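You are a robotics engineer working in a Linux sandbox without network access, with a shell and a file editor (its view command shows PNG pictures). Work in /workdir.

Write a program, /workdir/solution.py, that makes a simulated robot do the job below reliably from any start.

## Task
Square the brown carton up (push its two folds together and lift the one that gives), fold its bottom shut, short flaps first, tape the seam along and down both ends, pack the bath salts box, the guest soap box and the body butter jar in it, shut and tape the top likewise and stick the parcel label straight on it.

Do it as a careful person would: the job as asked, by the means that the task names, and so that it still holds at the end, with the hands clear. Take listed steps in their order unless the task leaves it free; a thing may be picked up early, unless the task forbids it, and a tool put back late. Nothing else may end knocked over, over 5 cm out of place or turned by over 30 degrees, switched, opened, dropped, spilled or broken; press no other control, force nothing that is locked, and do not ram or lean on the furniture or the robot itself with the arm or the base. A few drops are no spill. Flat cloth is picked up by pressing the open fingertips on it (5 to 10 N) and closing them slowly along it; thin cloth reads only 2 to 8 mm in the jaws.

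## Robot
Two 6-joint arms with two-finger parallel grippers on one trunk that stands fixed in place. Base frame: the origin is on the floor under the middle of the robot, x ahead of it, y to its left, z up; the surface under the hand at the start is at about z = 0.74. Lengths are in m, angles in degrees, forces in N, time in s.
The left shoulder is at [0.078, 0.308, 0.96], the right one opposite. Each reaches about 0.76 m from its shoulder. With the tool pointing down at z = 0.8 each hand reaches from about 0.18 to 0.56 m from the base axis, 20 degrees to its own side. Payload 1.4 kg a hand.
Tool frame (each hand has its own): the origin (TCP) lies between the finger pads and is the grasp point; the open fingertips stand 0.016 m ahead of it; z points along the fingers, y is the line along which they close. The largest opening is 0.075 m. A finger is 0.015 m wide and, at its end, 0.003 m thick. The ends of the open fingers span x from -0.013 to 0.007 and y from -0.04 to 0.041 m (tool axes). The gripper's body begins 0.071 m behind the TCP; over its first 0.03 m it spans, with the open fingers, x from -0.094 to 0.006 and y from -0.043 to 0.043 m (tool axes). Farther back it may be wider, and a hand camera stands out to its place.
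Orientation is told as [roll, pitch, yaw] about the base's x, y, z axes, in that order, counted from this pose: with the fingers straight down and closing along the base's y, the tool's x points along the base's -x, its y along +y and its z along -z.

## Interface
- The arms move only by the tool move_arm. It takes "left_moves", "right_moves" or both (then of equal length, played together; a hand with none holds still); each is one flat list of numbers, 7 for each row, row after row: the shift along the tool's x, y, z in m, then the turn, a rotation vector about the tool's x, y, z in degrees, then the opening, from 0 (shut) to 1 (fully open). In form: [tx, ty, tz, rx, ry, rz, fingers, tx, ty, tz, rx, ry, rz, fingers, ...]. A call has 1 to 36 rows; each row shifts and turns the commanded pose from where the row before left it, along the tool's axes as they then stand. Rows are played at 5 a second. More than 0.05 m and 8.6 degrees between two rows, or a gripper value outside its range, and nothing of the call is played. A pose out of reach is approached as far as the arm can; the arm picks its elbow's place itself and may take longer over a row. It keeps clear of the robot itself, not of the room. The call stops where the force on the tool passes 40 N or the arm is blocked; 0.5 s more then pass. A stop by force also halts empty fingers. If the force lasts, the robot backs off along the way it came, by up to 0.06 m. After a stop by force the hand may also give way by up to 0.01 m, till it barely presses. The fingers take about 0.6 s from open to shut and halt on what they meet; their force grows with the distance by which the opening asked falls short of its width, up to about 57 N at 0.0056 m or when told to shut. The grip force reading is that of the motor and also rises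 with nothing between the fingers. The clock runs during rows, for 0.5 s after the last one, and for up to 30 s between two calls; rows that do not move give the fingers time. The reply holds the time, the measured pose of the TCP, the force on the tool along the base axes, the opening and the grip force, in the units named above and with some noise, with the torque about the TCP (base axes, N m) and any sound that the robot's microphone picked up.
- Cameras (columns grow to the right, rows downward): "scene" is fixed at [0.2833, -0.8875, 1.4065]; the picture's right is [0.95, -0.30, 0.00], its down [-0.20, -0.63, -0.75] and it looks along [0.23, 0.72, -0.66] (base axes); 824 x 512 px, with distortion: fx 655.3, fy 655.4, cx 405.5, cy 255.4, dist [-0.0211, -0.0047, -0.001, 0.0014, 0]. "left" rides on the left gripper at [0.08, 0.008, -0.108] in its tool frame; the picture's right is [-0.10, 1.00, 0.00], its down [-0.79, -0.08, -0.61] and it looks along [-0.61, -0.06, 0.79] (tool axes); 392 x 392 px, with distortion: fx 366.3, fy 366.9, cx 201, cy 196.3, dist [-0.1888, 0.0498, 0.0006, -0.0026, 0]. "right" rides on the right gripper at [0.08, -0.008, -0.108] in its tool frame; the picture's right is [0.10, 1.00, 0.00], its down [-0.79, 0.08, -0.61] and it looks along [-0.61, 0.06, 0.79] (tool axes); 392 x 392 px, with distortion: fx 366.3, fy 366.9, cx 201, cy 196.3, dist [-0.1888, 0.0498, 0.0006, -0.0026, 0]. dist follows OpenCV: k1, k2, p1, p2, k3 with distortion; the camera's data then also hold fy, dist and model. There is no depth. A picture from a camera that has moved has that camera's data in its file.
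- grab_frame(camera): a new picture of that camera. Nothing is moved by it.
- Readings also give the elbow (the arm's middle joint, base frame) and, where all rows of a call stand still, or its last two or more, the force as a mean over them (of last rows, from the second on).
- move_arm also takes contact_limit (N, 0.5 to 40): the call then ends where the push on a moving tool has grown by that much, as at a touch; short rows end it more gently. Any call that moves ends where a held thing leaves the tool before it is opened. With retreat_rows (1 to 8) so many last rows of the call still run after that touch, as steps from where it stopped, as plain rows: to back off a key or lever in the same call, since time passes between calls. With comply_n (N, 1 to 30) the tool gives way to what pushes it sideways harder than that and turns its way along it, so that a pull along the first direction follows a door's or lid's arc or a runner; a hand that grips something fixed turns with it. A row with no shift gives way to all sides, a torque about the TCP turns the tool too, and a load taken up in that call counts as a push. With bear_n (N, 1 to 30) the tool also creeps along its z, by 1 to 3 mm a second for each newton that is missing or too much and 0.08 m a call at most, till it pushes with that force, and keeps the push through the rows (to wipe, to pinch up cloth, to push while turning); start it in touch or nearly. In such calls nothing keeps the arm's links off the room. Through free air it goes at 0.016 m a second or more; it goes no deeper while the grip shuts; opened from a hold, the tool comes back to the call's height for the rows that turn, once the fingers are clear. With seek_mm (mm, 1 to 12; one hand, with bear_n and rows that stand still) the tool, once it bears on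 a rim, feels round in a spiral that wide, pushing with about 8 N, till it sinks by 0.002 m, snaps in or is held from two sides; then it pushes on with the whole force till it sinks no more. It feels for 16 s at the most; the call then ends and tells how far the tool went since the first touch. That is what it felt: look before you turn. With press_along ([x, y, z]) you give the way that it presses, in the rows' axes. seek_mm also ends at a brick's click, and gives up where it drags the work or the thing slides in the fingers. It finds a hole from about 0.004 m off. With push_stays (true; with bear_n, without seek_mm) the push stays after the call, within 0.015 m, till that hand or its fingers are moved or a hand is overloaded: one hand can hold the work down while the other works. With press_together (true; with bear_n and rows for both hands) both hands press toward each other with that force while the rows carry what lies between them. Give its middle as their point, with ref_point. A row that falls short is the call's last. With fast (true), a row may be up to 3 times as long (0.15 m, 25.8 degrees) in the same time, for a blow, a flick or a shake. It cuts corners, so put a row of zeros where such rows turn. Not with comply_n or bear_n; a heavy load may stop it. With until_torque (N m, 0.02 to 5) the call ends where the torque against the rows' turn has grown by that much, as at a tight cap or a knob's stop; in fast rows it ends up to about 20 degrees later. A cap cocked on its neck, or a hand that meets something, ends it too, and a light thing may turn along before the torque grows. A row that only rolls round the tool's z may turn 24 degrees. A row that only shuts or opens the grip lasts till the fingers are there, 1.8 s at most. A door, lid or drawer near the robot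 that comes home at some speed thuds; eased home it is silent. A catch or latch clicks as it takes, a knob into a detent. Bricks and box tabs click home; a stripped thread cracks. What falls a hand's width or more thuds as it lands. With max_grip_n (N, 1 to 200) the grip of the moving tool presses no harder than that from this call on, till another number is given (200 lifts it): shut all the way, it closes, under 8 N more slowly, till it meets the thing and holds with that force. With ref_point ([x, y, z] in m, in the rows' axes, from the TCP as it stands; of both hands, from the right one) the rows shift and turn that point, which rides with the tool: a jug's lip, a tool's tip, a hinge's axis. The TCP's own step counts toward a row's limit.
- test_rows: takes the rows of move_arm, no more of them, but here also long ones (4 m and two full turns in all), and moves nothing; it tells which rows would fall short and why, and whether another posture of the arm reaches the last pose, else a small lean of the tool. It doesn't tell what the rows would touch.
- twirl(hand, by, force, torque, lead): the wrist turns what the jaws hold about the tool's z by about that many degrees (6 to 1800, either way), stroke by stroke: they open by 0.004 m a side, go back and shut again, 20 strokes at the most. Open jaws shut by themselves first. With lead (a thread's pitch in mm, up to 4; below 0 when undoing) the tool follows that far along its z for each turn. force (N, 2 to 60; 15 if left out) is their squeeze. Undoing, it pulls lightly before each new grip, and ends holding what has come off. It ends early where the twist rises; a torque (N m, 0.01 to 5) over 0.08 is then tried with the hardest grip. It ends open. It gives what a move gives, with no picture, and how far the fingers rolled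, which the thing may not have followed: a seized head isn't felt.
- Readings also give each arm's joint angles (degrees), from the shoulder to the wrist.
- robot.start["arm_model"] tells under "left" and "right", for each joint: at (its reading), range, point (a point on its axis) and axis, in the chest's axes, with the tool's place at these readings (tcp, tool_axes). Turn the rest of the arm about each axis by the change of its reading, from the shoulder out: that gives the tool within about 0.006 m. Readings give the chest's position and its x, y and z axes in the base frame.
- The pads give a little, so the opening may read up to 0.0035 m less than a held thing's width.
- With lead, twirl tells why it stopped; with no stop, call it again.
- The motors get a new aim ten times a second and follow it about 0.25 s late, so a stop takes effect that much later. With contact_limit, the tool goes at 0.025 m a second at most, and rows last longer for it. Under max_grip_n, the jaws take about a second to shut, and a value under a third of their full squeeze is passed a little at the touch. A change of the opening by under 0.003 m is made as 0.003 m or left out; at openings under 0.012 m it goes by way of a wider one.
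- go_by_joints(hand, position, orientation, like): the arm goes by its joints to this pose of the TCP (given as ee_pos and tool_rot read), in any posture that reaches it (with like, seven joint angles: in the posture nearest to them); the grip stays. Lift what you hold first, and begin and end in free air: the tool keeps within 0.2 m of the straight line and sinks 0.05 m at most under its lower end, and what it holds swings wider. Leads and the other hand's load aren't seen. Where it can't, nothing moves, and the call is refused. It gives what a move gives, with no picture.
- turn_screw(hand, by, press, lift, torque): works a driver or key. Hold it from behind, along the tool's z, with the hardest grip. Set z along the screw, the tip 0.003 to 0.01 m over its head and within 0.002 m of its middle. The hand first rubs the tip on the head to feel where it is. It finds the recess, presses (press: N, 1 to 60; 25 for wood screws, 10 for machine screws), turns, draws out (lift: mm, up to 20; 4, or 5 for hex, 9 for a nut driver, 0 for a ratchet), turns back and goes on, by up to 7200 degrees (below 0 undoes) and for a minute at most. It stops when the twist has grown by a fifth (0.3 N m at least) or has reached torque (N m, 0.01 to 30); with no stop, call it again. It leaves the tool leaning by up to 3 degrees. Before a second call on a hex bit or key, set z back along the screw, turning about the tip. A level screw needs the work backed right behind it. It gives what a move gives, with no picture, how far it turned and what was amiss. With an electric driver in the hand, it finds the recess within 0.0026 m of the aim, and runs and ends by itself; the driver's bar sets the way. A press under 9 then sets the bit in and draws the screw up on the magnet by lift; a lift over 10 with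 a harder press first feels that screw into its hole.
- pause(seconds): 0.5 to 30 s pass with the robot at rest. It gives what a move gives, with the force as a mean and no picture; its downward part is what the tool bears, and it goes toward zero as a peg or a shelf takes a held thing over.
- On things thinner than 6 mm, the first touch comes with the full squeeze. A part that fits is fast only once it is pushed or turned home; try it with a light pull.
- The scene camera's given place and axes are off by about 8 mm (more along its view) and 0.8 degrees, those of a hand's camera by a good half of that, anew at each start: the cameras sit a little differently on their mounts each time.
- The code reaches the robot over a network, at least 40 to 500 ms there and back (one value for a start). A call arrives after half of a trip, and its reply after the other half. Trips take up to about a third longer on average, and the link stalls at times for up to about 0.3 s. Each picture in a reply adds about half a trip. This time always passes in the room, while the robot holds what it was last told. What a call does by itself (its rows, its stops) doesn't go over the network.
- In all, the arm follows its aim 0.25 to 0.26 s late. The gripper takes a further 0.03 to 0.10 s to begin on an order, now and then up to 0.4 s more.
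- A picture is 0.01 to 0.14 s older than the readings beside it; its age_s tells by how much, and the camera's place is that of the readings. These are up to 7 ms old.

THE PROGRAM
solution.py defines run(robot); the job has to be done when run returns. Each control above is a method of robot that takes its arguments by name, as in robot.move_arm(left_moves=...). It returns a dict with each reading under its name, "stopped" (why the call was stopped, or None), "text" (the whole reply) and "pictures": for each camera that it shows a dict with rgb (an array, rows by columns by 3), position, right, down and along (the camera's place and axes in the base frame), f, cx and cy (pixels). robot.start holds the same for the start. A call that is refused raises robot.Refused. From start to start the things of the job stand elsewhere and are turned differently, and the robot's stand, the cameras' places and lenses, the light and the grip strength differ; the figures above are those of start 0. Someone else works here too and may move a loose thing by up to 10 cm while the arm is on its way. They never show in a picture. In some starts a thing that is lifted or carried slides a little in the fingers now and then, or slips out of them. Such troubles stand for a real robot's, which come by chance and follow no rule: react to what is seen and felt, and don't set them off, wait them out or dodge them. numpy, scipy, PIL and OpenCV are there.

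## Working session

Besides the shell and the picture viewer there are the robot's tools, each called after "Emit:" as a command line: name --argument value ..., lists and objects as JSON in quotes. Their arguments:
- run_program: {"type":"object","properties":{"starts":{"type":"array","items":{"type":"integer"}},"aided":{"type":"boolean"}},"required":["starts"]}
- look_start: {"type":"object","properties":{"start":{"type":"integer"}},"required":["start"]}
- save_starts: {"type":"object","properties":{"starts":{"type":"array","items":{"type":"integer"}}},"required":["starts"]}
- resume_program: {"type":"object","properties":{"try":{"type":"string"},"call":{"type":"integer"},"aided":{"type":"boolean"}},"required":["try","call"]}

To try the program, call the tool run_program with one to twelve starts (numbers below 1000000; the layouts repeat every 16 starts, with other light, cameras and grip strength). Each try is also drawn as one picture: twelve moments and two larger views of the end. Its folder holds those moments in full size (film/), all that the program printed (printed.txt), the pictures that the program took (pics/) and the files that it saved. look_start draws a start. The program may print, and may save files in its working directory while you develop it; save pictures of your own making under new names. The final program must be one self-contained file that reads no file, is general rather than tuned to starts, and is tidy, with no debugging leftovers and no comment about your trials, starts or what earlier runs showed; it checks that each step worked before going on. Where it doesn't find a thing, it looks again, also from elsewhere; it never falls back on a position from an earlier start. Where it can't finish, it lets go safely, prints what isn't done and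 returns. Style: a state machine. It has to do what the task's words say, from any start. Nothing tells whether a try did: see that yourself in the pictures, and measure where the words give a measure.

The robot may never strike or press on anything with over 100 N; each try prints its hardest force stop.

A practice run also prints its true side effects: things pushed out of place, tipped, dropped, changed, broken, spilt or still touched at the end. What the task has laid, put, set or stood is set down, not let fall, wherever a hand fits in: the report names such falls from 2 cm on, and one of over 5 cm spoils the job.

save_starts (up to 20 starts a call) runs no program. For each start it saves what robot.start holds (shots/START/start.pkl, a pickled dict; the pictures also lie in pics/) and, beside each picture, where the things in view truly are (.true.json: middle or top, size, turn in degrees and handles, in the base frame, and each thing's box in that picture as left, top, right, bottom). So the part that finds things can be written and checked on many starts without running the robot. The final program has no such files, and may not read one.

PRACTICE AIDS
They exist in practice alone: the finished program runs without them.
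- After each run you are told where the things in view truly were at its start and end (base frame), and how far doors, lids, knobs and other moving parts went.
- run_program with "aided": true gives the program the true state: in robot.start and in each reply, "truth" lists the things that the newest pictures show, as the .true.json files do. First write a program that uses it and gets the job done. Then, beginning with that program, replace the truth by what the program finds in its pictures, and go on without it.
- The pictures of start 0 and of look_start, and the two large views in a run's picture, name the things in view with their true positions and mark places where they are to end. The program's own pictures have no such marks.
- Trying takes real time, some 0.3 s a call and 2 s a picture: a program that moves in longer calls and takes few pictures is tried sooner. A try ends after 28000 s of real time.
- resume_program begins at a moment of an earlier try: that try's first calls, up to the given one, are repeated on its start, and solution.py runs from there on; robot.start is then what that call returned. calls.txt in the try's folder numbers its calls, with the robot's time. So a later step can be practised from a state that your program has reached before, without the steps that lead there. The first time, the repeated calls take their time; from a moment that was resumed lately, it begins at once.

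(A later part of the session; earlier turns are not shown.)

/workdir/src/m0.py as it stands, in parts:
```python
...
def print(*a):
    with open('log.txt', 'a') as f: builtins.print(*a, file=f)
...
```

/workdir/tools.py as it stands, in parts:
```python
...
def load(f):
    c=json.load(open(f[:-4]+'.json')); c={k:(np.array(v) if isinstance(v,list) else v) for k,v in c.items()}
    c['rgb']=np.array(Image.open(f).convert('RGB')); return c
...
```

```bash
cd /workdir && cat src/base0.py src/k0.py src/m0.py src/c0.py
```

```text
import math
import time

import cv2
import numpy as np
from scipy.optimize import least_squares
from scipy.spatial.transform import Rotation

DOWN = np.diag([-1.0, 1.0, -1.0])
def rot(v): return Rotation.from_rotvec(np.radians(v)).as_matrix()
def rotvec(R): return np.degrees(Rotation.from_matrix(R).as_rotvec())
def rpy(r, p, y): return Rotation.from_euler('xyz', [r, p, y], degrees=True).as_matrix() @ DOWN
def to_rpy(R): return Rotation.from_matrix(R @ DOWN).as_euler('xyz', degrees=True)
UPPER, FORE, FORE_BEND, WRIST, SHOULDER_OUT, SHOULDER_Z = 0.264, 0.2522, 13.76, 0.074, 0.02, 0.96
TCP_FROM_WRIST = np.array([0.044, 0.0, 0.1663])
LIMITS = np.array([[-148, 173], [-88, 118], [2, 175], [-88, 88], [2, 178], [-118, 118]], float)
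def unit(v):
    v = np.asarray(v, float); return v / np.linalg.norm(v)
def joints_for(side, p, R):
    """six joint angles or None"""
    s = 1 if side == 'left' else -1
    w = np.asarray(p) - R @ TCP_FROM_WRIST - [0.06, 0.3 * s, SHOULDER_Z]
    az = math.atan2(w[1], w[0])
    out = np.array([math.cos(az), math.sin(az), 0]); lat = np.array([-out[1], out[0], 0])
    z = R[:, 2]
    pitch = math.atan2(z @ out, z[2]) % (2 * math.pi)
    swing = math.degrees(math.asin(np.clip(z @ lat, -1, 1)))
    r = w @ out - SHOULDER_OUT - WRIST * math.sin(pitch); h = w[2] - WRIST * math.cos(pitch)
    c = (r * r + h * h - UPPER ** 2 - FORE ** 2) / (2 * UPPER * FORE)
    beyond = max(c - 0.98, 0)
    c = min(max(c, -1), 0.98)
    bend = math.acos(c)
    sh = math.atan2(r, h) - math.atan2(FORE * math.sin(bend), UPPER + FORE * c)
    q2 = math.degrees(sh); q3 = math.degrees(bend) + FORE_BEND - 200 * beyond
    y0 = unit(lat - z * (z @ lat)); x0 = np.cross(y0, z)
    roll = math.degrees(math.atan2(R[:, 0] @ y0, R[:, 0] @ x0))
    return np.array([-s * math.degrees(az), q2, q3, math.degrees(pitch - bend) - q2 - FORE_BEND, 90 + s * swing, -s * roll])
def slack(side, p, R):
    q = joints_for(side, p, R)
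    m = np.minimum(q - LIMITS[:, 0], LIMITS[:, 1] - q); m[2] = min(q[2] - FORE_BEND - 12, 175 - q[2])
    return m
def margin(side, p, R): return float(slack(side, p, R).min())
def pose_for(side, q):
    s = 1 if side == 'left' else -1
    q1, q2, q3, q4, q5, q6 = np.radians(q)
    az, pitch, swing, roll, fore = -s * q1, q2 + q3 + q4, s * (q5 - math.pi / 2), -s * q6, q2 + q3 - math.radians(FORE_BEND)
    out = np.array([math.cos(az), math.sin(az), 0]); lat = np.array([-out[1], out[0], 0]); up = np.array([0, 0, 1.0])
    link = lambda a: out * math.sin(a) + up * math.cos(a)
    w = np.array([0.06, 0.3 * s, SHOULDER_Z]) + SHOULDER_OUT * out + UPPER * link(q2) + FORE * link(fore) + WRIST * link(pitch)
    z = math.cos(swing) * link(pitch) + math.sin(swing) * lat
    y0 = unit(lat - z * (z @ lat)); x = math.cos(roll) * np.cross(y0, z) + math.sin(roll) * y0
    R = np.column_stack([x, np.cross(z, x), z])
    return w + R @ TCP_FROM_WRIST, R
np.set_printoptions(precision=4, suppress=True, linewidth=200)
def I(a): return '('+','.join(str(int(round(x))) for x in a)+')'
class Arm:
    def __init__(s, side, r):
        s.side = side; s.p, s.R = np.zeros(3), np.eye(3); s.read(r); s.cp, s.cR, s.g = s.p.copy(), s.R.copy(), 1.0
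    def read(s, r):
        h = s.side
        if h + '_ee_pos' not in r: return
        s.p = np.array(r[h + '_ee_pos']); s.R = rpy(*r[h + '_tool_rot']); s.f = np.array(r[h + '_wrist_force'])
        s.tq = np.array(r[h + '_torque']); s.width = r[h + '_gripper_width']; s.gf = r[h + '_grip_force']; s.q = r[h + '_joint angles']
    def __repr__(s):
        return f'{s.side[0].upper()} p{I(s.p*1000)} e{I((s.p-s.cp)*1000)} eR{I(rotvec(s.R@s.cR.T))} f{I(s.f)} w{s.width*1000:.0f}'
class Bot:
    def __init__(s, robot):
        s.robot = robot; r = robot.start; s.last = r; s.n = 0
        s.L, s.R = Arm('left', r), Arm('right', r); s.truth = {}
        s.take(r)
    def take(s, r):
        s.L.read(r); s.R.read(r); s.last = r
        for t in r.get('truth', []): s.truth[t['name']] = t
        return r
    def grab(s, cam):
        s.save(); s.n += 1
        r = s.take(s.robot.grab_frame(camera=cam))
        import pickle
        pickle.dump(dict(n=s.n, cam=cam, truth=r.get('truth'), all=s.truth, arms={a.side: (a.p, a.R, a.width, a.q, a.f) for a in (s.L, s.R)}, meta={k: v for k, v in r['pictures'][cam].items() if k != 'rgb'}), open('obs.pkl', 'ab'))
        return r['pictures'][cam]
    warn = True
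    def go(s, L=None, R=None, step=0.035, ang=7, quiet=False, **kw):
        """L, R: lists of (p, R, g) way points; None keeps"""
        jobs = [(a, list(w) if isinstance(w, list) else [w]) for a, w in ((s.L, L), (s.R, R)) if w is not None]
        poses = {a.side: [(a.cp, a.cR, a.g)] for a, _ in jobs}
        for k in range(len(jobs[0][1])):
            n = 1; ends = {}
            for a, w in jobs:
                p0, R0, g0 = poses[a.side][-1]; e = tuple(w[k]) + (None,) * (3 - len(w[k]))
                e = (p0 if e[0] is None else np.array(e[0], float), R0 if e[1] is None else e[1], g0 if e[2] is None else e[2]); ends[a.side] = e
                n = max(n, math.ceil(np.linalg.norm(e[0] - p0) / step), math.ceil(np.linalg.norm(rotvec(R0.T @ e[1])) / ang))
            for a, w in jobs:
                p0, R0, g0 = poses[a.side][-1]; p1, R1, g1 = ends[a.side]; rv = rotvec(R0.T @ R1)
                poses[a.side] += [(p0 + (p1 - p0) * i / n, R0 @ rot(rv * i / n), g1) for i in range(1, n + 1)]
        N = len(poses[jobs[0][0].side]) - 1
        for a, _ in jobs:
            m = min(margin(a.side, p, R_) for p, R_, g in poses[a.side][1:])
            if m < 1: print('  !! margin', a.side, round(m))
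            hits = {}; B = boxes_from_truth({k: t for k, t in s.truth.items() if k != 'blue tape gun' or t['centre'][2] < 0.78})
            for p, R_, g in poses[a.side][1:]:
                for k, d in near(p, R_, g, B, 0.006).items(): hits[k] = min(hits.get(k, 1), round(d * 1000))
            if hits: print('  !! near', a.side, hits)
        for i0 in range(0, N, 36):
            args = {}
            for a, _ in jobs:
                P = poses[a.side]; rows = []
                for i in range(i0, min(N, i0 + 36)):
                    rows += [*(P[i][1].T @ (P[i + 1][0] - P[i][0])), *rotvec(P[i][1].T @ P[i + 1][1]), P[i + 1][2]]
                args[a.side + '_moves'] = [float(x) for x in rows]
            s.save(); s.n += 1
            r = s.take(s.robot.move_arm(**args, **kw))
            short = 'out of reach' in r['text']
            for a, _ in jobs:
                a.cp, a.cR, a.g = poses[a.side][min(N, i0 + 36)]
            for a, _ in jobs:
                import json
                Q = [joints_for(a.side, p, R_).round(2).tolist() for p, R_, g in poses[a.side][i0:min(N, i0 + 36) + 1]]
                open('lag.txt', 'a').write(json.dumps([s.n, a.side, Q, joints_for(a.side, a.p, a.R).round(2).tolist(), list(a.q), a.f.tolist()]) + '\n')
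            if not quiet or r['stopped'] or short:
                extra = [l for l in r['text'].split('\n') if not l.startswith(('time', 'left_', 'right_', 'chest', 'left joints', 'right joints', 'stops so far'))]
                print(f'#{s.n} t{r["time"]}', *[a for a, _ in jobs], ' | '.join(extra)[:260])
            if r['stopped'] or short:
                for a, _ in jobs: a.cp, a.cR = a.p.copy(), a.R.copy()
                return False
        return True
    def save(s, name=None):
        import pickle
        st = dict(truth=s.truth, n=s.n, cmd={a.side: (a.cp, a.cR, a.g) for a in (s.L, s.R)})
        pickle.dump(st, open(f'mark_{name or s.n}.pkl', 'wb'))
    def mark(s, name):
        s.save(name); print('MARK', name, s.n)
    def restore(s, hexed):
        import pickle
        st = pickle.loads(bytes.fromhex(hexed)); s.truth = {**st['truth'], **s.truth}; s.n = st['n']
        for a in (s.L, s.R): a.cp, a.cR, a.g = st['cmd'][a.side]
        return st
    def wait(s, t):
        s.save(); s.n += 1; s.take(s.robot.pause(seconds=t))
    def look(s):
        s.grab('scene'); s.carton()
    def carton(s):
        T = s.truth
        out = []
        for n, t in T.items():
            if n.startswith('brown carton ') and 'now' in t: out.append(f"{''.join(w[0] for w in n.split()[2:])}={t['now']:.0f}")
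        c = T.get('brown carton', {})
        print('   carton', I(np.array(c.get('centre',[0]))*1000), c.get('yaw'), c.get('tilt'), ' '.join(o for o in sorted(out) if not o.endswith(('=0','=-0'))))
def aim(z, y=None, x=None):
    """tool axes from finger direction and a closing direction (or the tool's x)"""
    z = unit(z)
    if y is None: y = np.cross(z, x)
    y = unit(np.asarray(y, float) - z * (z @ y)); return np.column_stack([np.cross(y, z), y, z])
import builtins
def print(*a):
    with open('log.txt', 'a') as f: builtins.print(*a, file=f)
Z = np.array([0, 0, 1.0])
def tcp(tip, R, off=(0, 0, 0.016)): return np.asarray(tip, float) - R @ np.asarray(off, float)
def hv(deg): return np.array([math.cos(math.radians(deg)), math.sin(math.radians(deg)), 0])
def sind(a): return math.sin(math.radians(a))
def cosd(a): return math.cos(math.radians(a))
def by_joints(arm, p, R, g=None, start=None):
    p0, R0 = start or (arm.cp, arm.cR)
    q0, q1 = joints_for(arm.side, p0, R0), joints_for(arm.side, p, R)
    n = max(2, math.ceil(np.abs(q1 - q0).max() / 6))
    return [(*pose_for(arm.side, q0 + (q1 - q0) * i / n), g) for i in range(1, n + 1)]
def cam_mount(side):
    s = 1 if side == 'left' else -1
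    al = unit([-0.61, -0.06 * s, 0.79]); ri = unit([-0.10 * s, 1, 0]); ri = unit(ri - al * (al @ ri))
    return np.array([0.08, 0.008 * s, -0.108]), np.column_stack([ri, np.cross(al, ri), al])
def view_pose(side, eye, target, prefer=None):
    """tool pose with its camera at eye looking at target; the roll with the best joint margin"""
    c, C = cam_mount(side); best = None
    al = unit(np.asarray(target, float) - eye)
    a0 = unit(np.cross(al, [0.01, 0.02, 1])); A = np.column_stack([a0, np.cross(al, a0), al])
    for r in range(0, 360, 10):
        R = A @ rot([0, 0, r]) @ C.T; p = np.asarray(eye) - R @ c
        m = min(margin(side, p, R), 20) - (0 if prefer is None else 0.1 * np.linalg.norm(rotvec(prefer.T @ R)))
        if best is None or m > best[0]: best = (m, p, R)
    return best[1], best[2]
def trim(b, arm, p, R, rounds=2, quiet=True):
    """bring the reading to (p, R); returns the offset of the command"""
    for _ in range(rounds):
        b.go(**{arm.side[0].upper(): [(arm.cp + (p - arm.p), R @ arm.R.T @ arm.cR), (None,)]}, quiet=quiet)
    return arm.cp - p, arm.cR @ R.T
def reachable(side, tips, R, off=(0, 0, 0.016), need=3):
    """R, raised about the arm's own lateral axis till all tips can be reached"""
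    s = 1 if side == 'left' else -1
    lat = np.cross(Z, unit((np.mean(tips, 0) - [0.06, 0.3 * s, 0]) * [1, 1, 0]))
    for a in range(0, 60, 2):
        for Q in (rot(-a * lat) @ R, rot(a * lat) @ R):
            if min(margin(side, tcp(t, Q, off), Q) for t in tips) >= need: return Q
    print('  !! unreachable', side); return R
def hand_points(g):
    """points on the hand in tool axes: (fingers, rest)"""
    h = 0.0375 * g
    fin = [(x, s * (h + t), z) for s in (-1, 1) for z, t, x0 in ((0.016, 0.003, -0.008), (-0.005, 0.010, -0.027), (-0.03, 0.019, -0.05), (-0.055, 0.028, -0.07)) for x in (0.006, x0)]
    fin += [(-0.094, s * (h + 0.012), -0.056) for s in (-1, 1)]
    rest = [(x, y, z) for x in (0.006, -0.044, -0.094) for y in (-0.045, 0, 0.045) for z in (-0.06, -0.09)]
    rest += [(-0.044 + 0.032 * math.cos(a), 0.032 * math.sin(a), z) for a in np.arange(6) * math.pi / 3 for z in (-0.12, -0.16, -0.2)]
    cam = [(0.093 + dx, dy, -0.124 + dz) for dx, dz in ((0.017, 0), (-0.017, 0), (0, 0.017), (0, -0.017)) for dy in (-0.018, 0.018)] + [(x, 0, -0.12) for x in (0.01, 0.03, 0.055)]
    return np.array(fin), np.array(rest), np.array(cam)
def box_dist(P, box):
    c, A, half = box
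    d = np.abs((P - c) @ A) - half
    return np.linalg.norm(np.maximum(d, 0), axis=-1) + np.minimum(d.max(-1), 0)
def boxes_from_truth(T):
    out = {'BODY': (np.array([0, 0, 0.8]), np.eye(3), np.array([0.18, 0.44, 0.095]))}
    for n, t in T.items():
        if 'size' in t and 'centre' in t and not n.startswith('brown') and t['centre'][2] > 0.73:
            c, A, h = np.array(t['centre']), rot([0, 0, t['yaw']]), np.array(t['size']) / 2
            if n == 'blue tape gun':
                out['roll'] = (c + A @ [0.024, 0.007, 0], A, np.array([0.05, 0.05, 0.029])); out['handle'] = (c + A @ [-0.094, -0.017, 0], A, np.array([0.06, 0.014, 0.018]))
                out['roller'] = (c + A @ [0.13, -0.04, 0], A, np.array([0.023, 0.023, 0.029]))
            elif n == 'carton leaflet':
                B = A @ rot([-20, 0, 0]); out['leaflet'] = (c + A @ [0, -0.048, 0], B, np.array([0.21, 0.003, 0.141]))
            else: out[n.split()[-1] + n[0]] = (c, A, h)
    return out
def near(p, R, g, boxes, limit=0.012):
    out = {}
    for part, P in zip(('fin', 'body', 'cam'), hand_points(g)):
        P = p + P @ R.T
        for n, bx in boxes.items():
            d = box_dist(P, bx).min()
            if d < limit: out[part + '-' + n] = d
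        if part != 'fin' and P[:, 2].min() < 0.74 + limit: out[part + '-table'] = P[:, 2].min() - 0.74
    return out
BODY = (np.array([0, 0, 0.8]), np.eye(3), np.array([0.18, 0.44, 0.095]))
def hull(g):
    fin, rest, cam = hand_points(g)
    return np.vstack([fin[fin[:, 2] < -0.02], rest, cam])
def fit_pose(side, tip, off, wish, g=0, boxes=(), weight=(1, 1, 1), gap=0.012, need=4, start=None):
    """the pose nearest to the wished turn that puts the hand's point off at tip, within reach and clear of the boxes"""
    pts = hull(g) - off; boxes = [BODY, *boxes]
    def cost(x):
        R = wish @ rot(x); P = tip + pts @ R.T
        near_ = np.concatenate([np.maximum(gap - box_dist(P, b), 0) for b in boxes] + [np.maximum(0.74 + gap - P[:, 2], 0)])
        return np.concatenate([x * weight * 0.1, np.maximum(need - slack(side, tip - R @ off, R), 0) * 2, near_ * 500])
    x = least_squares(cost, np.zeros(3) if start is None else rotvec(wish.T @ start), diff_step=None, x_scale=10, max_nfev=40, ftol=1e-3).x
    R = wish @ rot(x); P = tip + pts @ R.T
    d = min(box_dist(P, b).min() for b in boxes)
    if d < 0.003: print('  !! tight', side, round(d * 1000))
    return tip - R @ off, R, g
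def fit_path(side, tips, off, wish, g=0, boxes=(), **kw):
    out = []
    for i, t in enumerate(tips):
        out.append(fit_pose(side, np.asarray(t), np.asarray(off), wish[i] if isinstance(wish, list) else wish, g, boxes, start=out[-1][1] if out else None, **kw))
    return out
def shifted(arm, *ds, g=None, off=(0, 0, 0.016)):
    """the fingertips moved by each of ds, the hand leaning as far as reach needs"""
    tip = arm.cp + arm.cR @ off
    return fit_path(arm.side, [tip + d for d in ds], off, arm.cR, arm.g if g is None else g)
def hand_boxes(p, R, g):
    h = 0.0375 * g
    parts = [((-0.044, 0, -0.075), (0.05, max(0.045, h + 0.028), 0.018)), ((-0.044, 0, -0.15), (0.033, 0.033, 0.06)), ((-0.022, 0, -0.036), (0.028, h + 0.02, 0.02)), ((0.06, 0, -0.122), (0.05, 0.016, 0.016))]
    return [(p + R @ c, R, np.array(half)) for c, half in parts]
def chain(side, q):
    """shoulder, elbow, wrist pitch axis, wrist yaw axis"""
    s = 1 if side == 'left' else -1
    q1, q2, q3, q4 = np.radians(q[:4]); az = -s * q1
    out = np.array([math.cos(az), math.sin(az), 0]); link = lambda a: out * math.sin(a) + Z * math.cos(a)
    a = np.array([0.06, 0.3 * s, SHOULDER_Z]) + SHOULDER_OUT * out; e = a + UPPER * link(q2); w = e + FORE * link(q2 + q3 - math.radians(FORE_BEND))
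    return a, e, w, w + WRIST * link(q2 + q3 + q4)
def arm_balls(side, p, R, g):
    a, e, w, k = chain(side, joints_for(side, p, R))
    fin, rest, cam = hand_points(g)
    P = [np.linspace(e, w, 7), np.linspace(w, k, 3), p + fin @ R.T, p + rest @ R.T, p + cam @ R.T]
    names = sum([[n] * len(x) for n, x in zip(('fore', 'wrist', 'fin', 'body', 'cam'), P)], [])
    return np.vstack(P), np.concatenate([np.full(len(x), r) for x, r in zip(P, (0.035, 0.04, 0, 0, 0))]), names
def arm_gap(l, r):
    A, ra, na = arm_balls('left', *l); B, rb, nb = arm_balls('right', *r)
    D = np.linalg.norm(A[:, None] - B[None], axis=2) - ra[:, None] - rb[None]; i, j = np.unravel_index(D.argmin(), D.shape)
    return round(D.min() * 1000), na[i], nb[j]
```

```bash
cd /workdir && cat exp/fold.py exp/gun.py exp/sp1.py exp/s7.py exp/sq.py exp/flip.py
```

```text
def frame(b):
    """middle of the standing carton's upper rim, u (to the right), v (away), w (along the short walls)"""
    T=b.truth; c=T['brown carton']; u=hv(c['yaw']); s=1
    if u[1]>0: u=-u; s=-1
    v=np.cross(Z,u); a=T['brown carton left wall']['now']
    f=np.array(c['centre']); k=np.array(T['brown carton back wall']['centre'])
    sg=np.sign((k-f)@v); w=s*u*cosd(a)+sg*v*sind(a)
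    m=f+0.085*w; top=f[2]+0.0505; m[2]=top
    return m,u,v,w*sg
def fold_short(b,overs=(110,110),g=0.6):
    m,u,v,w=frame(b); print('frame',I(m*1000),u,w)
    A=np.column_stack([u,v,Z]); boxes=[(m+s*0.1*w,A,np.array([0.12,0.017,0.087])) for s in (-1,1)]
    def path(s,angles,r=0.062):
        side='left' if s<0 else 'right'
        tips=[m+s*0.122*u-0.005*w+r*(Z*cosd(a)-s*u*sind(a)) for a in angles]
        wish=aim(-Z-s*0.45*u+0.35*v,y=-u)
        return fit_path(side,tips,(0,-s*0.0375*g,0.016),wish,g,boxes,gap=0.008)
    l,r=path(-1,[-20])[0],path(1,[-20])[0]
    b.go(L=by_joints(b.L,l[0]-0.06*u,l[1],g)+[l],quiet=True); print(I(l[1][:,2]*100),I(r[1][:,2]*100))
    b.go(R=[(b.R.cp+0.03*Z-0.02*v,None,g)],quiet=True)
    b.go(R=by_joints(b.R,r[0]+0.03*Z-0.02*v+0.02*u,r[1],g)+[r],quiet=True); b.look()
    def do(A,**k):
        L,R=path(-1,A),path(1,A); b.go(L=L,R=R,step=0.01,**k); b.look(); return L,R
    for A in ((0,15,30),(45,60),(75,90),(100,overs[0])): L,R=do(A)
    print(I(L[-1][1][:,2]*100),I(R[-1][1][:,2]*100))
    do((90,70,50,30),quiet=True)
    for o in overs[1:]:
        do((50,70,90,o)); do((90,70,50),quiet=True)
    b.mark('short')
def fold_long(b):
    m,u,v,w=frame(b); m=m+0.003*Z; print('frame',I(m*1000),u,w)
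    def at(s,a,r=0.065): return m+s*0.089*v+s*0.055*u+r*(Z*cosd(a)-s*v*sind(a))
    def path(s,tips):
        if s<0: return fit_path('left',tips,(0,-0.0375,0.016),aim(-Z+0.8*u+0.55*v,y=v),1.0,weight=(1,1,2))
        return fit_path('right',tips,(0,-0.0375*0.6,0.016),aim(-Z-0.7*u,y=-v),0.6,weight=(1,1,2))
    l=path(-1,[m-0.12*v-0.1*u+0.12*Z,at(-1,-20)+0.05*Z,at(-1,-20)])
    r=path(1,[m+0.11*u+0.03*v+0.105*Z,m+0.075*u+0.115*v+0.105*Z,at(1,-22)])
    print(I(l[-1][1][:,2]*100),I(r[-1][1][:,2]*100),I(l[-1][1][:,1]*100),I(r[-1][1][:,1]*100))
    b.go(L=(b.L.cp+0.05*Z-0.06*u-0.03*v,),R=(b.R.cp+0.05*Z+0.06*u-0.02*v,),quiet=True); b.look()
    b.go(L=by_joints(b.L,*l[0])+l[1:],quiet=True); b.look()
    b.go(R=by_joints(b.R,*r[0])+r[1:],quiet=True); b.look()
    b.mark('ready')
    def do(A,**k):
        L,R=[path(s,[at(s,a) for a in A]) for s in (-1,1)]; b.go(L=L,R=R,step=0.01,**k); b.look(); return L,R
    for A in ((0,15),(30,),(45,60),(75,90)): L,R=do(A)
    b.mark('long')
    do((70,50,30),quiet=True)
def gun_pick(b, along=0.035):
    b.go(R=((0.42,-0.5,0.95),rpy(0,0,0),1),quiet=True); b.grab('right')
    t=b.truth['blue tape gun']; A=rot([0,0,t['yaw']]); P=np.array(t['centre'])+A@[-0.094+along,-0.017,0]; P[2]=0.766
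    print(t)
    yaw=t['yaw']-180
    while margin('right',P,rpy(0,0,yaw))<2: yaw+=1
    print('yaw',yaw)
    R=rpy(0,0,yaw)
    b.go(R=by_joints(b.R,P+0.1*Z,R,0.8),quiet=True)
    b.go(R=(P,),step=0.02); b.go(R=[(None,)]*2); b.grab('right')
    b.go(R=[(None,None,0)]*3); b.grab('right'); print(b.truth['blue tape gun'])
    b.go(R=(P+0.15*Z,),step=0.02); b.grab('right'); print(b.truth['blue tape gun'])
    b.mark('gun')
ROLLER=np.array([0.203,0.038,-0.003])
def gun_pose(c,lean,u=np.array([0,1.,0]),pitch=0):
    v=np.cross(u,Z); X=-u*sind(lean)-Z*cosd(lean)
    R=rot(pitch*u)@aim(v,x=X); return np.asarray(c)-R@ROLLER,R
def roller(b): return b.R.p+b.R.R@ROLLER
def true_roller(b):
    t=b.truth['blue tape gun']; c=np.array(t['centre']); d=unit(c-t['handles'][0]); n=-b.R.R[:,2]; n=unit(n-d*(d@n))
    X=rot(-10.25*n)@d; return c+0.144*X-0.055*np.cross(n,X)
def gun_put(b,P,R):
    b.go(R=by_joints(b.R,P+0.12*Z,R),quiet=True)
    b.go(R=(P+0.03*Z,),quiet=True); b.go(R=(P+0.002*Z,),step=0.008)
    b.go(R=[(None,None,0.7)]*2,quiet=True); b.go(R=(P+0.14*Z,),quiet=True); b.grab('right'); print(b.truth['blue tape gun'])
def spin(b,c1,e=0.085,deep=0.012,**kw):
    m,u,v,w=frame(b); m=m+0.003*Z; a0=math.degrees(math.atan2(u[1],u[0]))
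    def at(a,c,z): return (c+e*hv(a)+(0.016+z)*Z,rpy(0,0,a+180),1)
    p=at(a0,m,0.05); b.go(R=by_joints(b.R,p[0]+0.03*Z,p[1],1)+[p],quiet=True); b.grab('right')
    b.go(R=at(a0,m,-deep),step=0.01); b.look(); print(b.R.tq)
    b.mark('pressed'); c1=np.array([*c1,m[2]])
    b.go(R=at(a0,c1,-deep),step=0.015); b.look(); print(b.R.tq)
    for a in (-120,-150,-180,-210,-240,-270):
        b.go(R=[at(a+k,c1,-deep) for k in (20,10,0)],step=0.015,**kw); b.look(); print(b.R.tq, I(frame(b)[0]*1000))
    b.go(R=(b.R.cp+0.08*Z,)); b.look(); print(I(frame(b)[0]*1000))
    b.mark('spun')
def run(robot):
    b=Bot(robot); b.restore(MARK); b.look()
    gun_put(b,np.array([0.482,-0.607,0.769]),rpy(0,0,-154)); b.mark('put')
    spin(b,(0.49,-0.24))
def both_long(b,g=0.65):
    m,u,v,w=frame(b); print('frame',I(m*1000),u,w)
    off=np.array([0,-0.0375*g,0.016]); H=m+0.003*Z-0.087*v-0.035*u
    def left(tips): return fit_path('left',tips,off,aim(-Z+1.4*u+0.25*v,y=v),g,weight=(1,1,2))
    def at(a,r=0.068,lead=0): return m+0.003*Z+(0.087-lead)*v+0.04*u+r*(Z*cosd(a)-v*sind(a))+0.002*(Z*sind(a)+v*cosd(a))
    def right(tips): return fit_path('right',tips,(0.004,0,0.016),aim(-Z-0.5*u-0.3*v,x=-v+0.2*u),0,need=2)
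    l=left([H-0.05*v+0.115*Z-0.08*u,H-0.025*v+0.115*Z-0.02*u,H-0.02*v+0.07*Z]); r=right([at(8,.068)+0.04*Z,at(8)])
    print(I(r[-1][1][:,2]*100))
    assert b.go(R=by_joints(b.R,*r[0])+r[1:],quiet=True)
    assert b.go(L=by_joints(b.L,*l[0])+l[1:],quiet=True); b.look()
    b.go(L=left([H+d*v+0.071*Z for d in (0,0.016,0.02)]),R=right([at(23),at(35,.07,.012),at(48,.068,.02)]),step=0.01); b.look()
    b.go(L=left([H+d*v+0.071*Z for d in (0.014,0.006)]),R=right([at(62,.066,.018),at(78,.064,.01)]),step=0.01); b.look()
    b.go(R=right([at(102,.06,.002)]),step=0.01); b.look()
    b.mark('far')
    r0=b.R.cp.copy(); m=frame(b)[0]; H=m+0.003*Z-0.087*v-0.035*u
    def show():
        b.look(); m1=frame(b)[0]; t=b.L.p+b.L.R@off-H; print('    tip v,z',I([1000*(t@v-(m1-m)@v),1000*t[2]]))
    for dv,z,back in ((0.035,.073,.022),(0.053,.07,.036),(0.064,.062,.04),(0.072,.048,.028),(0.076,.028,.012),(0.072,.01,.004),(0.066,-.008,0)):
        b.go(L=left([H+dv*v+z*Z]),R=(r0-back*v,),step=0.008); show(); print('    ',b.R.tq,b.L.tq)
    b.go(R=shifted(b.R,0.04*Z+0.02*u,0.1*Z+0.1*u)); b.look()
    b.mark('long')
def run(robot):
    b=Bot(robot); b.restore(MARK); b.look()
    both_long(b)
def square(b):
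    c=b.truth['brown carton']; u=hv(c['yaw']); v=np.cross(Z,u); O=np.array(c['centre'])-0.12*u-0.02*v; O[2]=0.74
    RL=aim(-Z+0.55*u+0.45*v,-u)
    RR=aim(-Z-0.15*u+0.35*v,x=-u)
    F=O+0.41*u; H=O+0.24*u-0.015*u
    pl=O-0.010*u
    off=(0.006,0,0.016)
    b.go(L=(tcp(pl+0.12*Z,RL),RL,0),R=(tcp(F+0.015*u+0.12*Z,RR,off),RR,0),quiet=True)
    b.go(L=(tcp(pl+0.02*Z,RL),),R=(tcp(F+0.015*u+0.02*Z,RR,off),),quiet=True)
    b.go(L=(tcp(pl-0.012*Z,RL),),R=(tcp(F+0.015*u+0.001*Z,RR,off),),step=0.006,quiet=True)
    b.go(R=(tcp(F-0.03*u+0.001*Z,RR,off),),step=0.006,quiet=True)
    b.go(L=(tcp(pl-0.012*Z+0.018*u,RL),),R=(tcp(F-0.10*u+0.035*Z-0.012*v,RR,off),),step=0.006)
    b.go(L=(tcp(pl-0.005*Z,RL),),R=(tcp(F-0.06*u+0.05*Z,RR,off),),step=0.01)
    b.look()
    ways=[]
    for a in (30,45,60,72):
        R=aim(-Z-(0.15-a/200)*u+(0.35+a/300)*v,x=-u)
        ways.append((tcp(H-0.015*u+0.17*(cosd(a)*u+sind(a)*Z)-(0.005+a*0.0002)*Z,R,off),R))
    b.go(R=ways,step=0.01); b.look()
    R=aim(-Z+0.25*u+0.6*v,x=-u)
    def arc(a,dz=0.024,du=0.012): return (tcp(H-du*u+0.17*(cosd(a)*u+sind(a)*Z)-dz*Z,R,off),R)
    RL=aim(-Z+0.75*u+0.45*v,-u)
    b.go(L=(tcp(O-0.003*u,RL),RL),R=arc(82),step=0.01)
    b.go(R=arc(94),step=0.01); b.look()
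    b.go(L=[(b.L.cp-0.03*u+0.04*Z,),(b.L.cp-0.2*u+0.2*Z-0.05*v,)],quiet=True)
    b.go(R=[arc(110),arc(125)],step=0.01); b.look()
    p0=b.R.cp.copy()
    def at(a,du):
        p=p0+du*u; p[2]=p0[2]+0.17*(sind(a)-sind(125)); return (p,)
    b.go(R=[at(140,0.02),at(150,0.04),at(158,0.05)],step=0.008); b.look()
    b.go(R=[at(a,0.05+0.17*(cosd(a)-cosd(158))) for a in (145,130,115,100)],step=0.015,quiet=True)
    b.go(R=(b.R.cp+0.04*Z+0.02*u,),quiet=True); b.look()
    b.mark('square')
def max_pitch(P,u,v,want):
    p=want
    while p>0 and margin('right',P,aim(v*cosd(p)-Z*sind(p),x=u))<3: p-=1
    return p
def turn_pinch(b,flap='back bottom',xc=0.46,yc=-0.27):
    T=b.truth; t=T[f'brown carton {flap} flap']; v=unit((np.array(t['pivot'])-t['centre'])*[1,1,0]); u=np.cross(v,Z)
    H=np.array(t['pivot']); p0=14
    d=v*cosd(p0)-Z*sind(p0); R=aim(d,x=u); P=H-0.062*v+0.004*Z
    while margin('right',P-0.05*v,R)<2: p0+=1; d=v*cosd(p0)-Z*sind(p0); R=aim(d,x=u)
    print('p0',p0)
    b.go(R=[(b.R.cp+0.03*Z-0.05*v,None,0.8)],quiet=True)
    b.go(R=by_joints(b.R,P-0.06*v+0.08*Z,R)+[(P-0.05*v,R)]); b.grab('right')
    b.go(R=(P,),step=0.015); b.grab('right')
    b.go(R=[(None,None,0)]*2); print(b.R.gf); b.look()
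    b.mark('pinched')
    F0=H+0.186*v; F0[2]=0.74; v1=np.array([1.,0,0]); u1=np.array([0,-1.,0]); F1=np.array([xc-0.085,yc,0.74])
    for tilt in (15,30,45,58,68,78,90):
        k=min(1,tilt/58); vv=unit(v+(v1-v)*k); uu=np.cross(vv,Z); F=F0+(F1-F0)*k
        ax=vv*cosd(tilt)-Z*sind(tilt); n=vv*sind(tilt)+Z*cosd(tilt)
        lead=max(0,min(25,100-tilt)); 
        for _ in range(3):
            P=F-0.186*ax+0.17*n-0.062*(vv*cosd(tilt+lead)-Z*sind(tilt+lead))
            lead=max_pitch(P,uu,vv,tilt+max(0,min(25,100-tilt)))-tilt
        b.go(R=(P,aim(vv*cosd(tilt+lead)-Z*sind(tilt+lead),x=uu)),step=0.02); b.look(); print('    ',tilt,lead,b.R.tq,I(np.array(b.truth['brown carton back wall']['centre'])*1000))
    b.mark('stood')
    b.go(R=[(None,None,0.5)]*2); b.go(R=(b.R.cp+0.05*Z-0.03*v1,rot(15*u1)@b.R.cR)); b.look()
    b.mark('free')
```

View /workdir/start0/pics/000_scene.png

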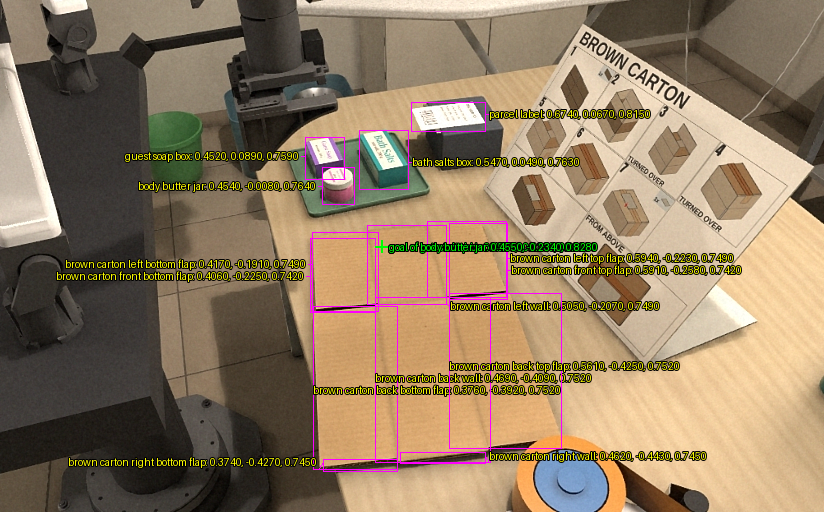

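```bash
cd /workdir && cat exp/lay.py tools.py crop.py mont.py dry.py; cat exp/s1.py exp/s3.py exp/s4.py exp/tp2.py; ls shots/5 shots/5/pics; python3 -c "
import json,glob
for f in sorted(glob.glob('shots/5/pics/*scene*.true.json')):
    d=json.load(open(f))
    for t in (d if isinstance(d,list) else d['things']): print({k:v for k,v in t.items() if k!='box'})
"; nproc
```

```text
import sys; sys.path.insert(0,'/workdir')
from tools import *
def truth(s):
    T={}
    for cam in ('left','right','scene'):
        J=json.load(open(f'/workdir/shots/{s}/pics/000_{cam}.true.json'))
        for t in (J if isinstance(J,list) else J.get('things',J)): T[t['name']]=t
    return T
if __name__=='__main__':
    names=set()
    for s in range(16):
        T=truth(s); names|=set(T)
        f=lambda n:(I(np.array(T[n]['centre'][:2])*1000)+str(int(T[n]['yaw']))) if n in T else '-'
        c=json.load(open(f'/workdir/shots/{s}/pics/000_scene.json'))
        print(s,'cart',f('brown carton'),'salts',f('bath salts box'),'soap',f('guest soap box'),'jar',f('body butter jar'),'lab',f('parcel label'),'gun',f('blue tape gun'),'cam',I(np.array(c['position'])*100))
    print([n for n in names if not n.startswith('brown')])
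from lib0 import *
import json,glob,os,pickle
from PIL import Image, ImageDraw
def load(f):
    c=json.load(open(f[:-4]+'.json')); c={k:(np.array(v) if isinstance(v,list) else v) for k,v in c.items()}
    c['rgb']=np.array(Image.open(f).convert('RGB')); return c
def proj(c,P):
    d=np.asarray(P,float)-c['position']; z=d@c['along']; x=d@c['right']/z; y=d@c['down']/z
    k1,k2,p1,p2,k3=c['dist']; r2=x*x+y*y; s=1+k1*r2+k2*r2*r2
    return np.stack([c['cx']+c['f']*(x*s+2*p1*x*y+p2*(r2+2*x*x)), c['cy']+c['fy']*(y*s+p1*(r2+2*y*y)+2*p2*x*y)],-1)
def rect(c,o,u,v,ur,vr,res=0.0004,grid=0.02):
    a=np.arange(ur[0],ur[1],res); b=np.arange(vr[0],vr[1],res)
    P=np.asarray(o)+a[None,:,None]*np.asarray(u)+b[:,None,None]*np.asarray(v)
    m=proj(c,P).astype(np.float32); im=cv2.remap(c['rgb'],m[...,0],m[...,1],cv2.INTER_CUBIC)
    if grid:
        for t in np.arange(math.ceil(ur[0]/grid),ur[1]/grid):
            x=int((t*grid-ur[0])/res); im[::4,min(x,im.shape[1]-1)]=(255,255,0) if t else (255,0,0); cv2.putText(im,f'{t*grid*100:.0f}',(x+2,12),0,0.4,(0,255,255))
        for t in np.arange(math.ceil(vr[0]/grid),vr[1]/grid):
            y=int((t*grid-vr[0])/res); im[min(y,im.shape[0]-1),::4]=(255,255,0) if t else (255,0,0); cv2.putText(im,f'{t*grid*100:.0f}',(2,y-2),0,0.4,(0,255,255))
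    return im
def save(im,f='v/a.png'): Image.fromarray(im).save(f)
def tri(obs):
    cams=[(load(f),np.array(p,float)) for f,p in obs]
    r=least_squares(lambda P:np.concatenate([proj(c,P)-p for c,p in cams]),[0.3,0,0.8]); return r.x,np.abs(r.fun).max()
#!/usr/bin/env python3
"""crop.py cam x,y,z half cols size [slice] : crops round a base-frame point from the last run's pictures"""
import sys; from tools import *
cam=sys.argv[1]; P=np.array(eval(sys.argv[2])); half=float(sys.argv[3]); cols=int(sys.argv[4]); S=int(sys.argv[5])
d=os.environ.get('RUN') or sorted(glob.glob('/workdir/runs/*'))[-1]; fs=sorted(glob.glob(f'{d}/pics/*{cam}.png'),key=lambda f:int(os.path.basename(f).split('_')[0]))
fs=eval('fs['+(sys.argv[6] if len(sys.argv)>6 else '1:')+']'); ims=[]
for f in fs:
    c=load(f); x,y=proj(c,P); r=half*c['f']/((P-c['position'])@c['along'])
    im=Image.fromarray(c['rgb']).crop((int(x-r),int(y-r*.75),int(x+r),int(y+r*.75))).resize((S,int(S*.75)),Image.BICUBIC)
    if cam!='scene': im=im.rotate(180)
    D=ImageDraw.Draw(im); D.rectangle((0,0,26,11),fill='black'); D.text((2,0),os.path.basename(f).split('_')[0],fill='yellow'); ims.append(np.array(im))
while len(ims)%cols: ims.append(ims[0]*0)
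save(np.vstack([np.hstack(ims[i:i+cols]) for i in range(0,len(ims),cols)]),os.environ.get('OUT','v/a.png'))
#!/usr/bin/env python3
"""mont.py out cols scale files... : montage with labels"""
import sys,os
from PIL import Image,ImageDraw
out,cols,sc=sys.argv[1],int(sys.argv[2]),float(sys.argv[3]); fs=sys.argv[4:]
ims=[Image.open(f).convert('RGB') for f in fs]
H=int(max(i.height for i in ims)*sc)
ims=[i.resize((int(i.width*H/i.height),H),Image.LANCZOS) for i in ims]
rows=[list(range(k,min(k+cols,len(ims)))) for k in range(0,len(ims),cols)]
W=max(sum(ims[k].width for k in r) for r in rows)
M=Image.new('RGB',(W,H*len(rows)))
for y,r in enumerate(rows):
    x=0
    for k in r:
        M.paste(ims[k],(x,y*H)); d=ImageDraw.Draw(M); d.rectangle((x,y*H,x+90,y*H+12),fill='black'); d.text((x+2,y*H),os.path.basename(fs[k])[:-4],fill='yellow'); x+=ims[k].width
M.save(out)
#!/usr/bin/env python3
"""dry run of solution.py against a perfect robot with frozen truth"""
import runpy,pickle,os,sys,numpy as np
os.makedirs('/tmp/dry',exist_ok=True); os.chdir('/tmp/dry'); open('log.txt','w')
G=runpy.run_path('/workdir/solution.py')
class Rb:
    def __init__(s):
        s.start=pickle.load(open('/workdir/shots/5/start.pkl','rb')); s.t=0
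        s.P={h:[np.array(s.start[h+'_ee_pos']),G['rpy'](*s.start[h+'_tool_rot'])] for h in('left','right')}
        if G['MARK']:
            m=pickle.loads(bytes.fromhex(G['MARK'])); s.P={h:list(m['cmd'][h][:2]) for h in s.P}
        else:
            sys.path.insert(0,'/workdir/exp'); import lay; s.start['truth']=list(lay.truth(int(sys.argv[1]) if len(sys.argv)>1 else 5).values())
    def r(s):
        r=dict(s.start,text='',time=round(s.t,1),stopped=None)
        for h,(p,R) in s.P.items(): r[h+'_ee_pos']=p; r[h+'_tool_rot']=G['to_rpy'](R)
        return r
    def move_arm(s,left_moves=None,right_moves=None,**k):
        for h,m in(('left',left_moves),('right',right_moves)):
            if m:
                for row in np.reshape(m,(-1,7)):
                    p,R=s.P[h]; s.P[h]=[p+R@row[:3],R@G['rot'](row[3:6])]
        s.t+=len(left_moves or right_moves)/35+0.8
        return s.r()
    def grab_frame(s,camera): return s.r()
    def pause(s,seconds): return s.r()
try: G['run'](Rb())
finally:
    L=open('log.txt').read().split('\n')
    for i,l in enumerate(L):
        if '!!' in l: print(l,'| before',next((x[:5] for x in L[i:] if x.startswith(('#','MARK'))),''))
def fold_long(b):
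    m,u,v,w=frame(b); print('frame',I(m*1000),u,w)
    A=np.column_stack([u,v,Z]); flaps=[(m+s*0.1*w,A,np.array([0.12,0.017,0.089])) for s in (-1,1)]
    H=m+0.085*w+0.068*u
    def S(lean,d,g,back=0,dz=0):
        R=aim(v*sind(lean)-Z*cosd(lean),x=u)
        return tcp(H-d*v+dz*Z-back*R[:,2],R,(0,0.0375*g,0.016)),R,g
    lean=20
    while min(margin('right',*S(lean,0.03,1,k)[:2]) for k in (0,0.09))<3: lean+=1
    print('lean',lean)
    rb=hand_boxes(*S(lean,0.02,1))+hand_boxes(*S(lean+10,0.02,0.3))
    l=fit_path('left',[m-0.065*u-0.015*v+z*Z for z in (0.05,-0.004)],(0,0,0.016),aim(-Z+1.0*u+0.2*v,y=v),0,flaps+rb)
    print(I(l[-1][1][:,2]*100))
    b.go(L=shifted(b.L,0.03*Z-0.03*u),R=shifted(b.R,0.05*Z+0.03*u-0.02*v),quiet=True)
    b.go(L=l,quiet=True)
    b.go(R=by_joints(b.R,*S(lean,0.0,1,0.1)),quiet=True); b.look(); b.grab('right')
    b.go(R=[S(lean,0.01,1,0.05),S(lean,0.02,1,0,-0.004)],step=0.015); b.look(); b.grab('right')
    b.mark('straddle')
    b.go(R=[S(lean+3,0.02,g,0,-0.004) for g in (0.9,0.8,0.7,0.6)]); b.look()
    b.go(R=[S(lean+8,0.02,g,0,-0.004) for g in (0.5,0.4,0.3,0.25)]); b.look(); b.grab('right')
    b.mark('trapped')
def run(robot):
    b=Bot(robot); b.restore(MARK); b.look()
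    fold_long(b)
def run(robot):
    b=Bot(robot); b.restore(MARK); b.look(); print(b.L)
    m,u,v,w=frame(b); print('frame',I(m*1000),u,w)
    H=m+0.085*w+0.068*u+0.002*Z
    def P(lean,g,r):
        R=aim(v*sind(lean)-Z*cosd(lean),x=u)
        return tcp(H-r*R[:,2],R),R,g
    b.go(R=[P(20,.7,0.004),P(20,.4,0.006),P(20,0,0.008),P(20,0,0.008)]); b.look()
    b.go(R=[P(35,0,0.008),P(50,0,0.008)],ang=4); b.look()
    b.mark('trapped')
    m,u,v,w=frame(b)
    def at(s,a,r,du): return m+0.003*Z+s*0.087*v+du*u+r*(Z*cosd(a)-s*v*sind(a))+0.002*(Z*sind(a)+s*v*cosd(a))
    rb=hand_boxes(b.R.p,b.R.R,0)
    def left(tips): return fit_path('left',tips,(0,0,0.016),aim(-Z+1.0*u-0.1*v,y=v),0,rb)
    l=left([m-0.11*u-0.02*v+0.06*Z,m-0.11*u+0.01*v+0.095*Z,at(1,25,.075,-.085),at(1,48,.06,-.08)]); print(I(l[-1][1][:,2]*100))
    b.go(L=l,step=0.02); b.look()
    b.go(L=left([at(1,56,.058,-.08)])); b.look()
    b.go(R=[P(48,0.35,0.008),P(48,0.35,0.008)]); b.look()
    b.go(R=[P(45,0.35,0.06),P(40,0.35,0.12)],ang=4); b.look()
    b.go(L=left([at(1,a,.058,-.08) for a in (70,85,100)]),step=0.01); b.look()
    b.mark('far')
    m,u,v,w=frame(b)
    def right(tips): return fit_path('right',tips,(0,0,0.016),aim(-Z-0.35*u+0.9*v,y=-u),0)
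    r=right([at(-1,-20,0.13,0.03),at(-1,-15,0.07,0.02)])
    b.go(R=by_joints(b.R,*r[0])+r[1:],quiet=True); b.look()
    for A in ((0,15),(30,45),(60,75),(90,98)): b.go(R=right([at(-1,a,.065,.02) for a in A]),step=0.01); b.look()
    b.mark('long')
def both_long(b,du=0.035,g=0.5):
    m,u,v,w=frame(b); print('frame',I(m*1000),u,w)
    def at(s,a,r=0.066): return m+0.003*Z+s*0.087*v+s*du*u+r*(Z*cosd(a)-s*v*sind(a))+0.002*(Z*sind(a)+s*v*cosd(a))
    def path(s,tips):
        if s<0: return fit_path('left',tips,(0,-0.0375*g,0.016),aim(-Z+1.0*u+0.3*v,y=v),g,weight=(1,1,2))
        return fit_path('right',tips,(0,-0.0375*g,0.016),aim(-Z-0.8*u,y=-v),g,weight=(1,1,2))
    l=path(-1,[at(-1,-20)+0.06*Z,at(-1,-15)])
    r=path(1,[at(1,8)+0.05*Z,at(1,8)])
    print(I(l[-1][1][:,2]*100),I(r[-1][1][:,2]*100),I(l[-1][1][:,1]*100),I(r[-1][1][:,1]*100))
    b.go(R=by_joints(b.R,*r[0])+r[1:],quiet=True)
    b.go(L=by_joints(b.L,*l[0])+l[1:],quiet=True); b.look()
    b.mark('ready')
    def do(A,**k):
        L,R=path(-1,[at(-1,a) for a,_ in A]),path(1,[at(1,a) for _,a in A]); b.go(L=L,R=R,step=0.01,**k); b.look(); return L,R
    for A in (((0,23),(15,35)),((32,45),),((48,55),),((62,65),),((78,78),),((92,92),)): L,R=do(A)
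    b.mark('long')
def run(robot):
    b=Bot(robot); b.restore(MARK); b.look()
    b.go(L=shifted(b.L,0.05*Z-0.02*u0(b),0.12*Z-0.08*u0(b)),quiet=True); b.wait(3)
    b.go(R=[(None,None,0.6)]*2); b.go(R=shifted(b.R,-0.05*b.R.cR[:,2],-0.09*b.R.cR[:,2]+0.03*Z)); b.look()
    b.mark('rest')
    both_long(b)
def u0(b): return frame(b)[1]
def run(robot):
    b=Bot(robot); b.restore(MARK); b.look()
    m,u,v,w=frame(b); m=m+0.003*Z+0.002*v; print('frame',I(m*1000),u,w)
    dp=np.array([0,0,0.010]); dR=rot([-1,-2,0])
    def G(a,z,l):
        p,R=gun_pose(m+a*u+z*Z,l,-u); return (p+dp,dR@R)
    A=np.column_stack([u,v,Z])
    def show():
        b.look(); m1=frame(b)[0]+0.003*Z; print('    roller',I((roller(b)-m1)@A*1000),I((true_roller(b)-m1)@A*1000),b.R.tq,[n for n in b.last['truth'] if 'tape' in n['name'] and 'gun' not in n['name']])
    b.go(L=(b.L.cp-0.012*Z,),quiet=True)
    b.go(R=G(.16,-.045,-40)); show()
    b.go(R=G(.11,-.045,-40),step=0.01); show()
    b.mark('wall')
    b.go(R=G(.11,-.015,-38),step=0.008); show()
    b.go(R=[G(.115,.0,-35),G(.11,.006,-30)],step=0.008); show()
    b.go(R=[G(.09,.002,-28),G(.06,.002,-25)],step=0.008); show()
    b.go(R=G(.02,.002,-25),step=0.008); show()
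    b.mark('half'); b.grab('left')
shots/5:
pics
start.pkl

shots/5/pics:
000_left.json
000_left.png
000_left.true.json
000_right.json
000_right.png
000_right.true.json
000_scene.json
000_scene.png
000_scene.true.json
{'name': 'brown carton', 'centre': [0.511, -0.173, 0.742], 'size': [0.24, 0.101, 0.004], 'yaw': -94.0, 'tilt': 0, 'foot_top_z': [0.74, 0.743]}
{'name': 'bath salts box', 'centre': [0.54, 0.1, 0.763], 'size': [0.12, 0.052, 0.038], 'yaw': -90.0, 'tilt': 0, 'foot_top_z': [0.744, 0.782]}
{'name': 'brown carton inside', 'top': [0.466, -0.17, 0.828], 'size': [0.228, 0.158], 'yaw': -94.0}
{'name': 'guest soap box', 'centre': [0.445, 0.142, 0.759], 'size': [0.078, 0.05, 0.03], 'yaw': -90.0, 'tilt': 0, 'foot_top_z': [0.744, 0.774]}
{'name': 'body butter jar', 'centre': [0.445, 0.045, 0.764], 'size': [0.05, 0.05, 0.04], 'yaw': -90.0, 'tilt': 0, 'foot_top_z': [0.744, 0.784]}
{'name': 'parcel label', 'centre': [0.684, 0.07, 0.815], 'size': [0.076, 0.114, 0.0], 'yaw': -90.0, 'tilt': 0, 'foot_top_z': [0.814, 0.816]}
{'name': 'brown carton left bottom flap', 'centre': [0.424, -0.132, 0.749], 'handles': [[0.387, -0.157, 0.75]], 'moves': 'turns', 'axis': [-0.07, -1.0, 0.03], 'pivot': [0.467, -0.135, 0.749], 'now': 0.0, 'shut_open': [90.0, 0.0]}
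{'name': 'brown carton front bottom flap', 'centre': [0.417, -0.166, 0.742], 'handles': [[0.385, -0.125, 0.742]], 'moves': 'turns', 'axis': [0.07, 1.0, 0.0], 'pivot': [0.46, -0.169, 0.742], 'now': 0.0, 'shut_open': [90.0, 0.0]}
{'name': 'brown carton back bottom flap', 'centre': [0.406, -0.336, 0.752], 'handles': [[0.369, -0.373, 0.752]], 'moves': 'turns', 'axis': [-0.07, -1.0, 0.0], 'pivot': [0.449, -0.339, 0.752], 'now': 0.0, 'shut_open': [90.0, 0.0]}
{'name': 'brown carton left wall', 'centre': [0.513, -0.138, 0.749], 'moves': 'turns', 'axis': [-1.0, 0.07, 0.0], 'pivot': [0.508, -0.222, 0.75], 'now': 2.0, 'shut_open': [90.0, 0.0]}
{'name': 'brown carton right bottom flap', 'centre': [0.408, -0.371, 0.745], 'handles': [[0.375, -0.342, 0.744]], 'moves': 'turns', 'axis': [0.07, 1.0, -0.03], 'pivot': [0.451, -0.374, 0.745], 'now': -0.0, 'shut_open': [90.0, 0.0]}
{'name': 'brown carton back wall', 'centre': [0.5, -0.342, 0.752], 'moves': 'turns', 'axis': [-1.0, 0.07, 0.0], 'pivot': [0.492, -0.462, 0.75], 'now': 178.0, 'shut_open': [90.0, 0.0]}
{'name': 'brown carton right wall', 'centre': [0.497, -0.377, 0.745], 'moves': 'turns', 'axis': [-1.0, 0.07, 0.0], 'pivot': [0.503, -0.292, 0.743], 'now': 2.0, 'shut_open': [90.0, 0.0]}
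{'name': 'brown carton left top flap', 'centre': [0.603, -0.144, 0.749], 'handles': [[0.638, -0.146, 0.749]], 'moves': 'turns', 'axis': [0.07, 1.0, -0.03], 'pivot': [0.56, -0.141, 0.749], 'now': 0.0, 'shut_open': [90.0, 0.0]}
{'name': 'brown carton front top flap', 'centre': [0.605, -0.179, 0.742], 'handles': [[0.639, -0.181, 0.742]], 'moves': 'turns', 'axis': [-0.07, -1.0, 0.0], 'pivot': [0.561, -0.176, 0.742], 'now': 0.0, 'shut_open': [90.0, 0.0]}
{'name': 'toiletries tray', 'centre': [0.49, 0.1, 0.745], 'size': [0.2, 0.21, 0.011], 'yaw': -90.0, 'tilt': 0, 'foot_top_z': [0.74, 0.751]}
2
```

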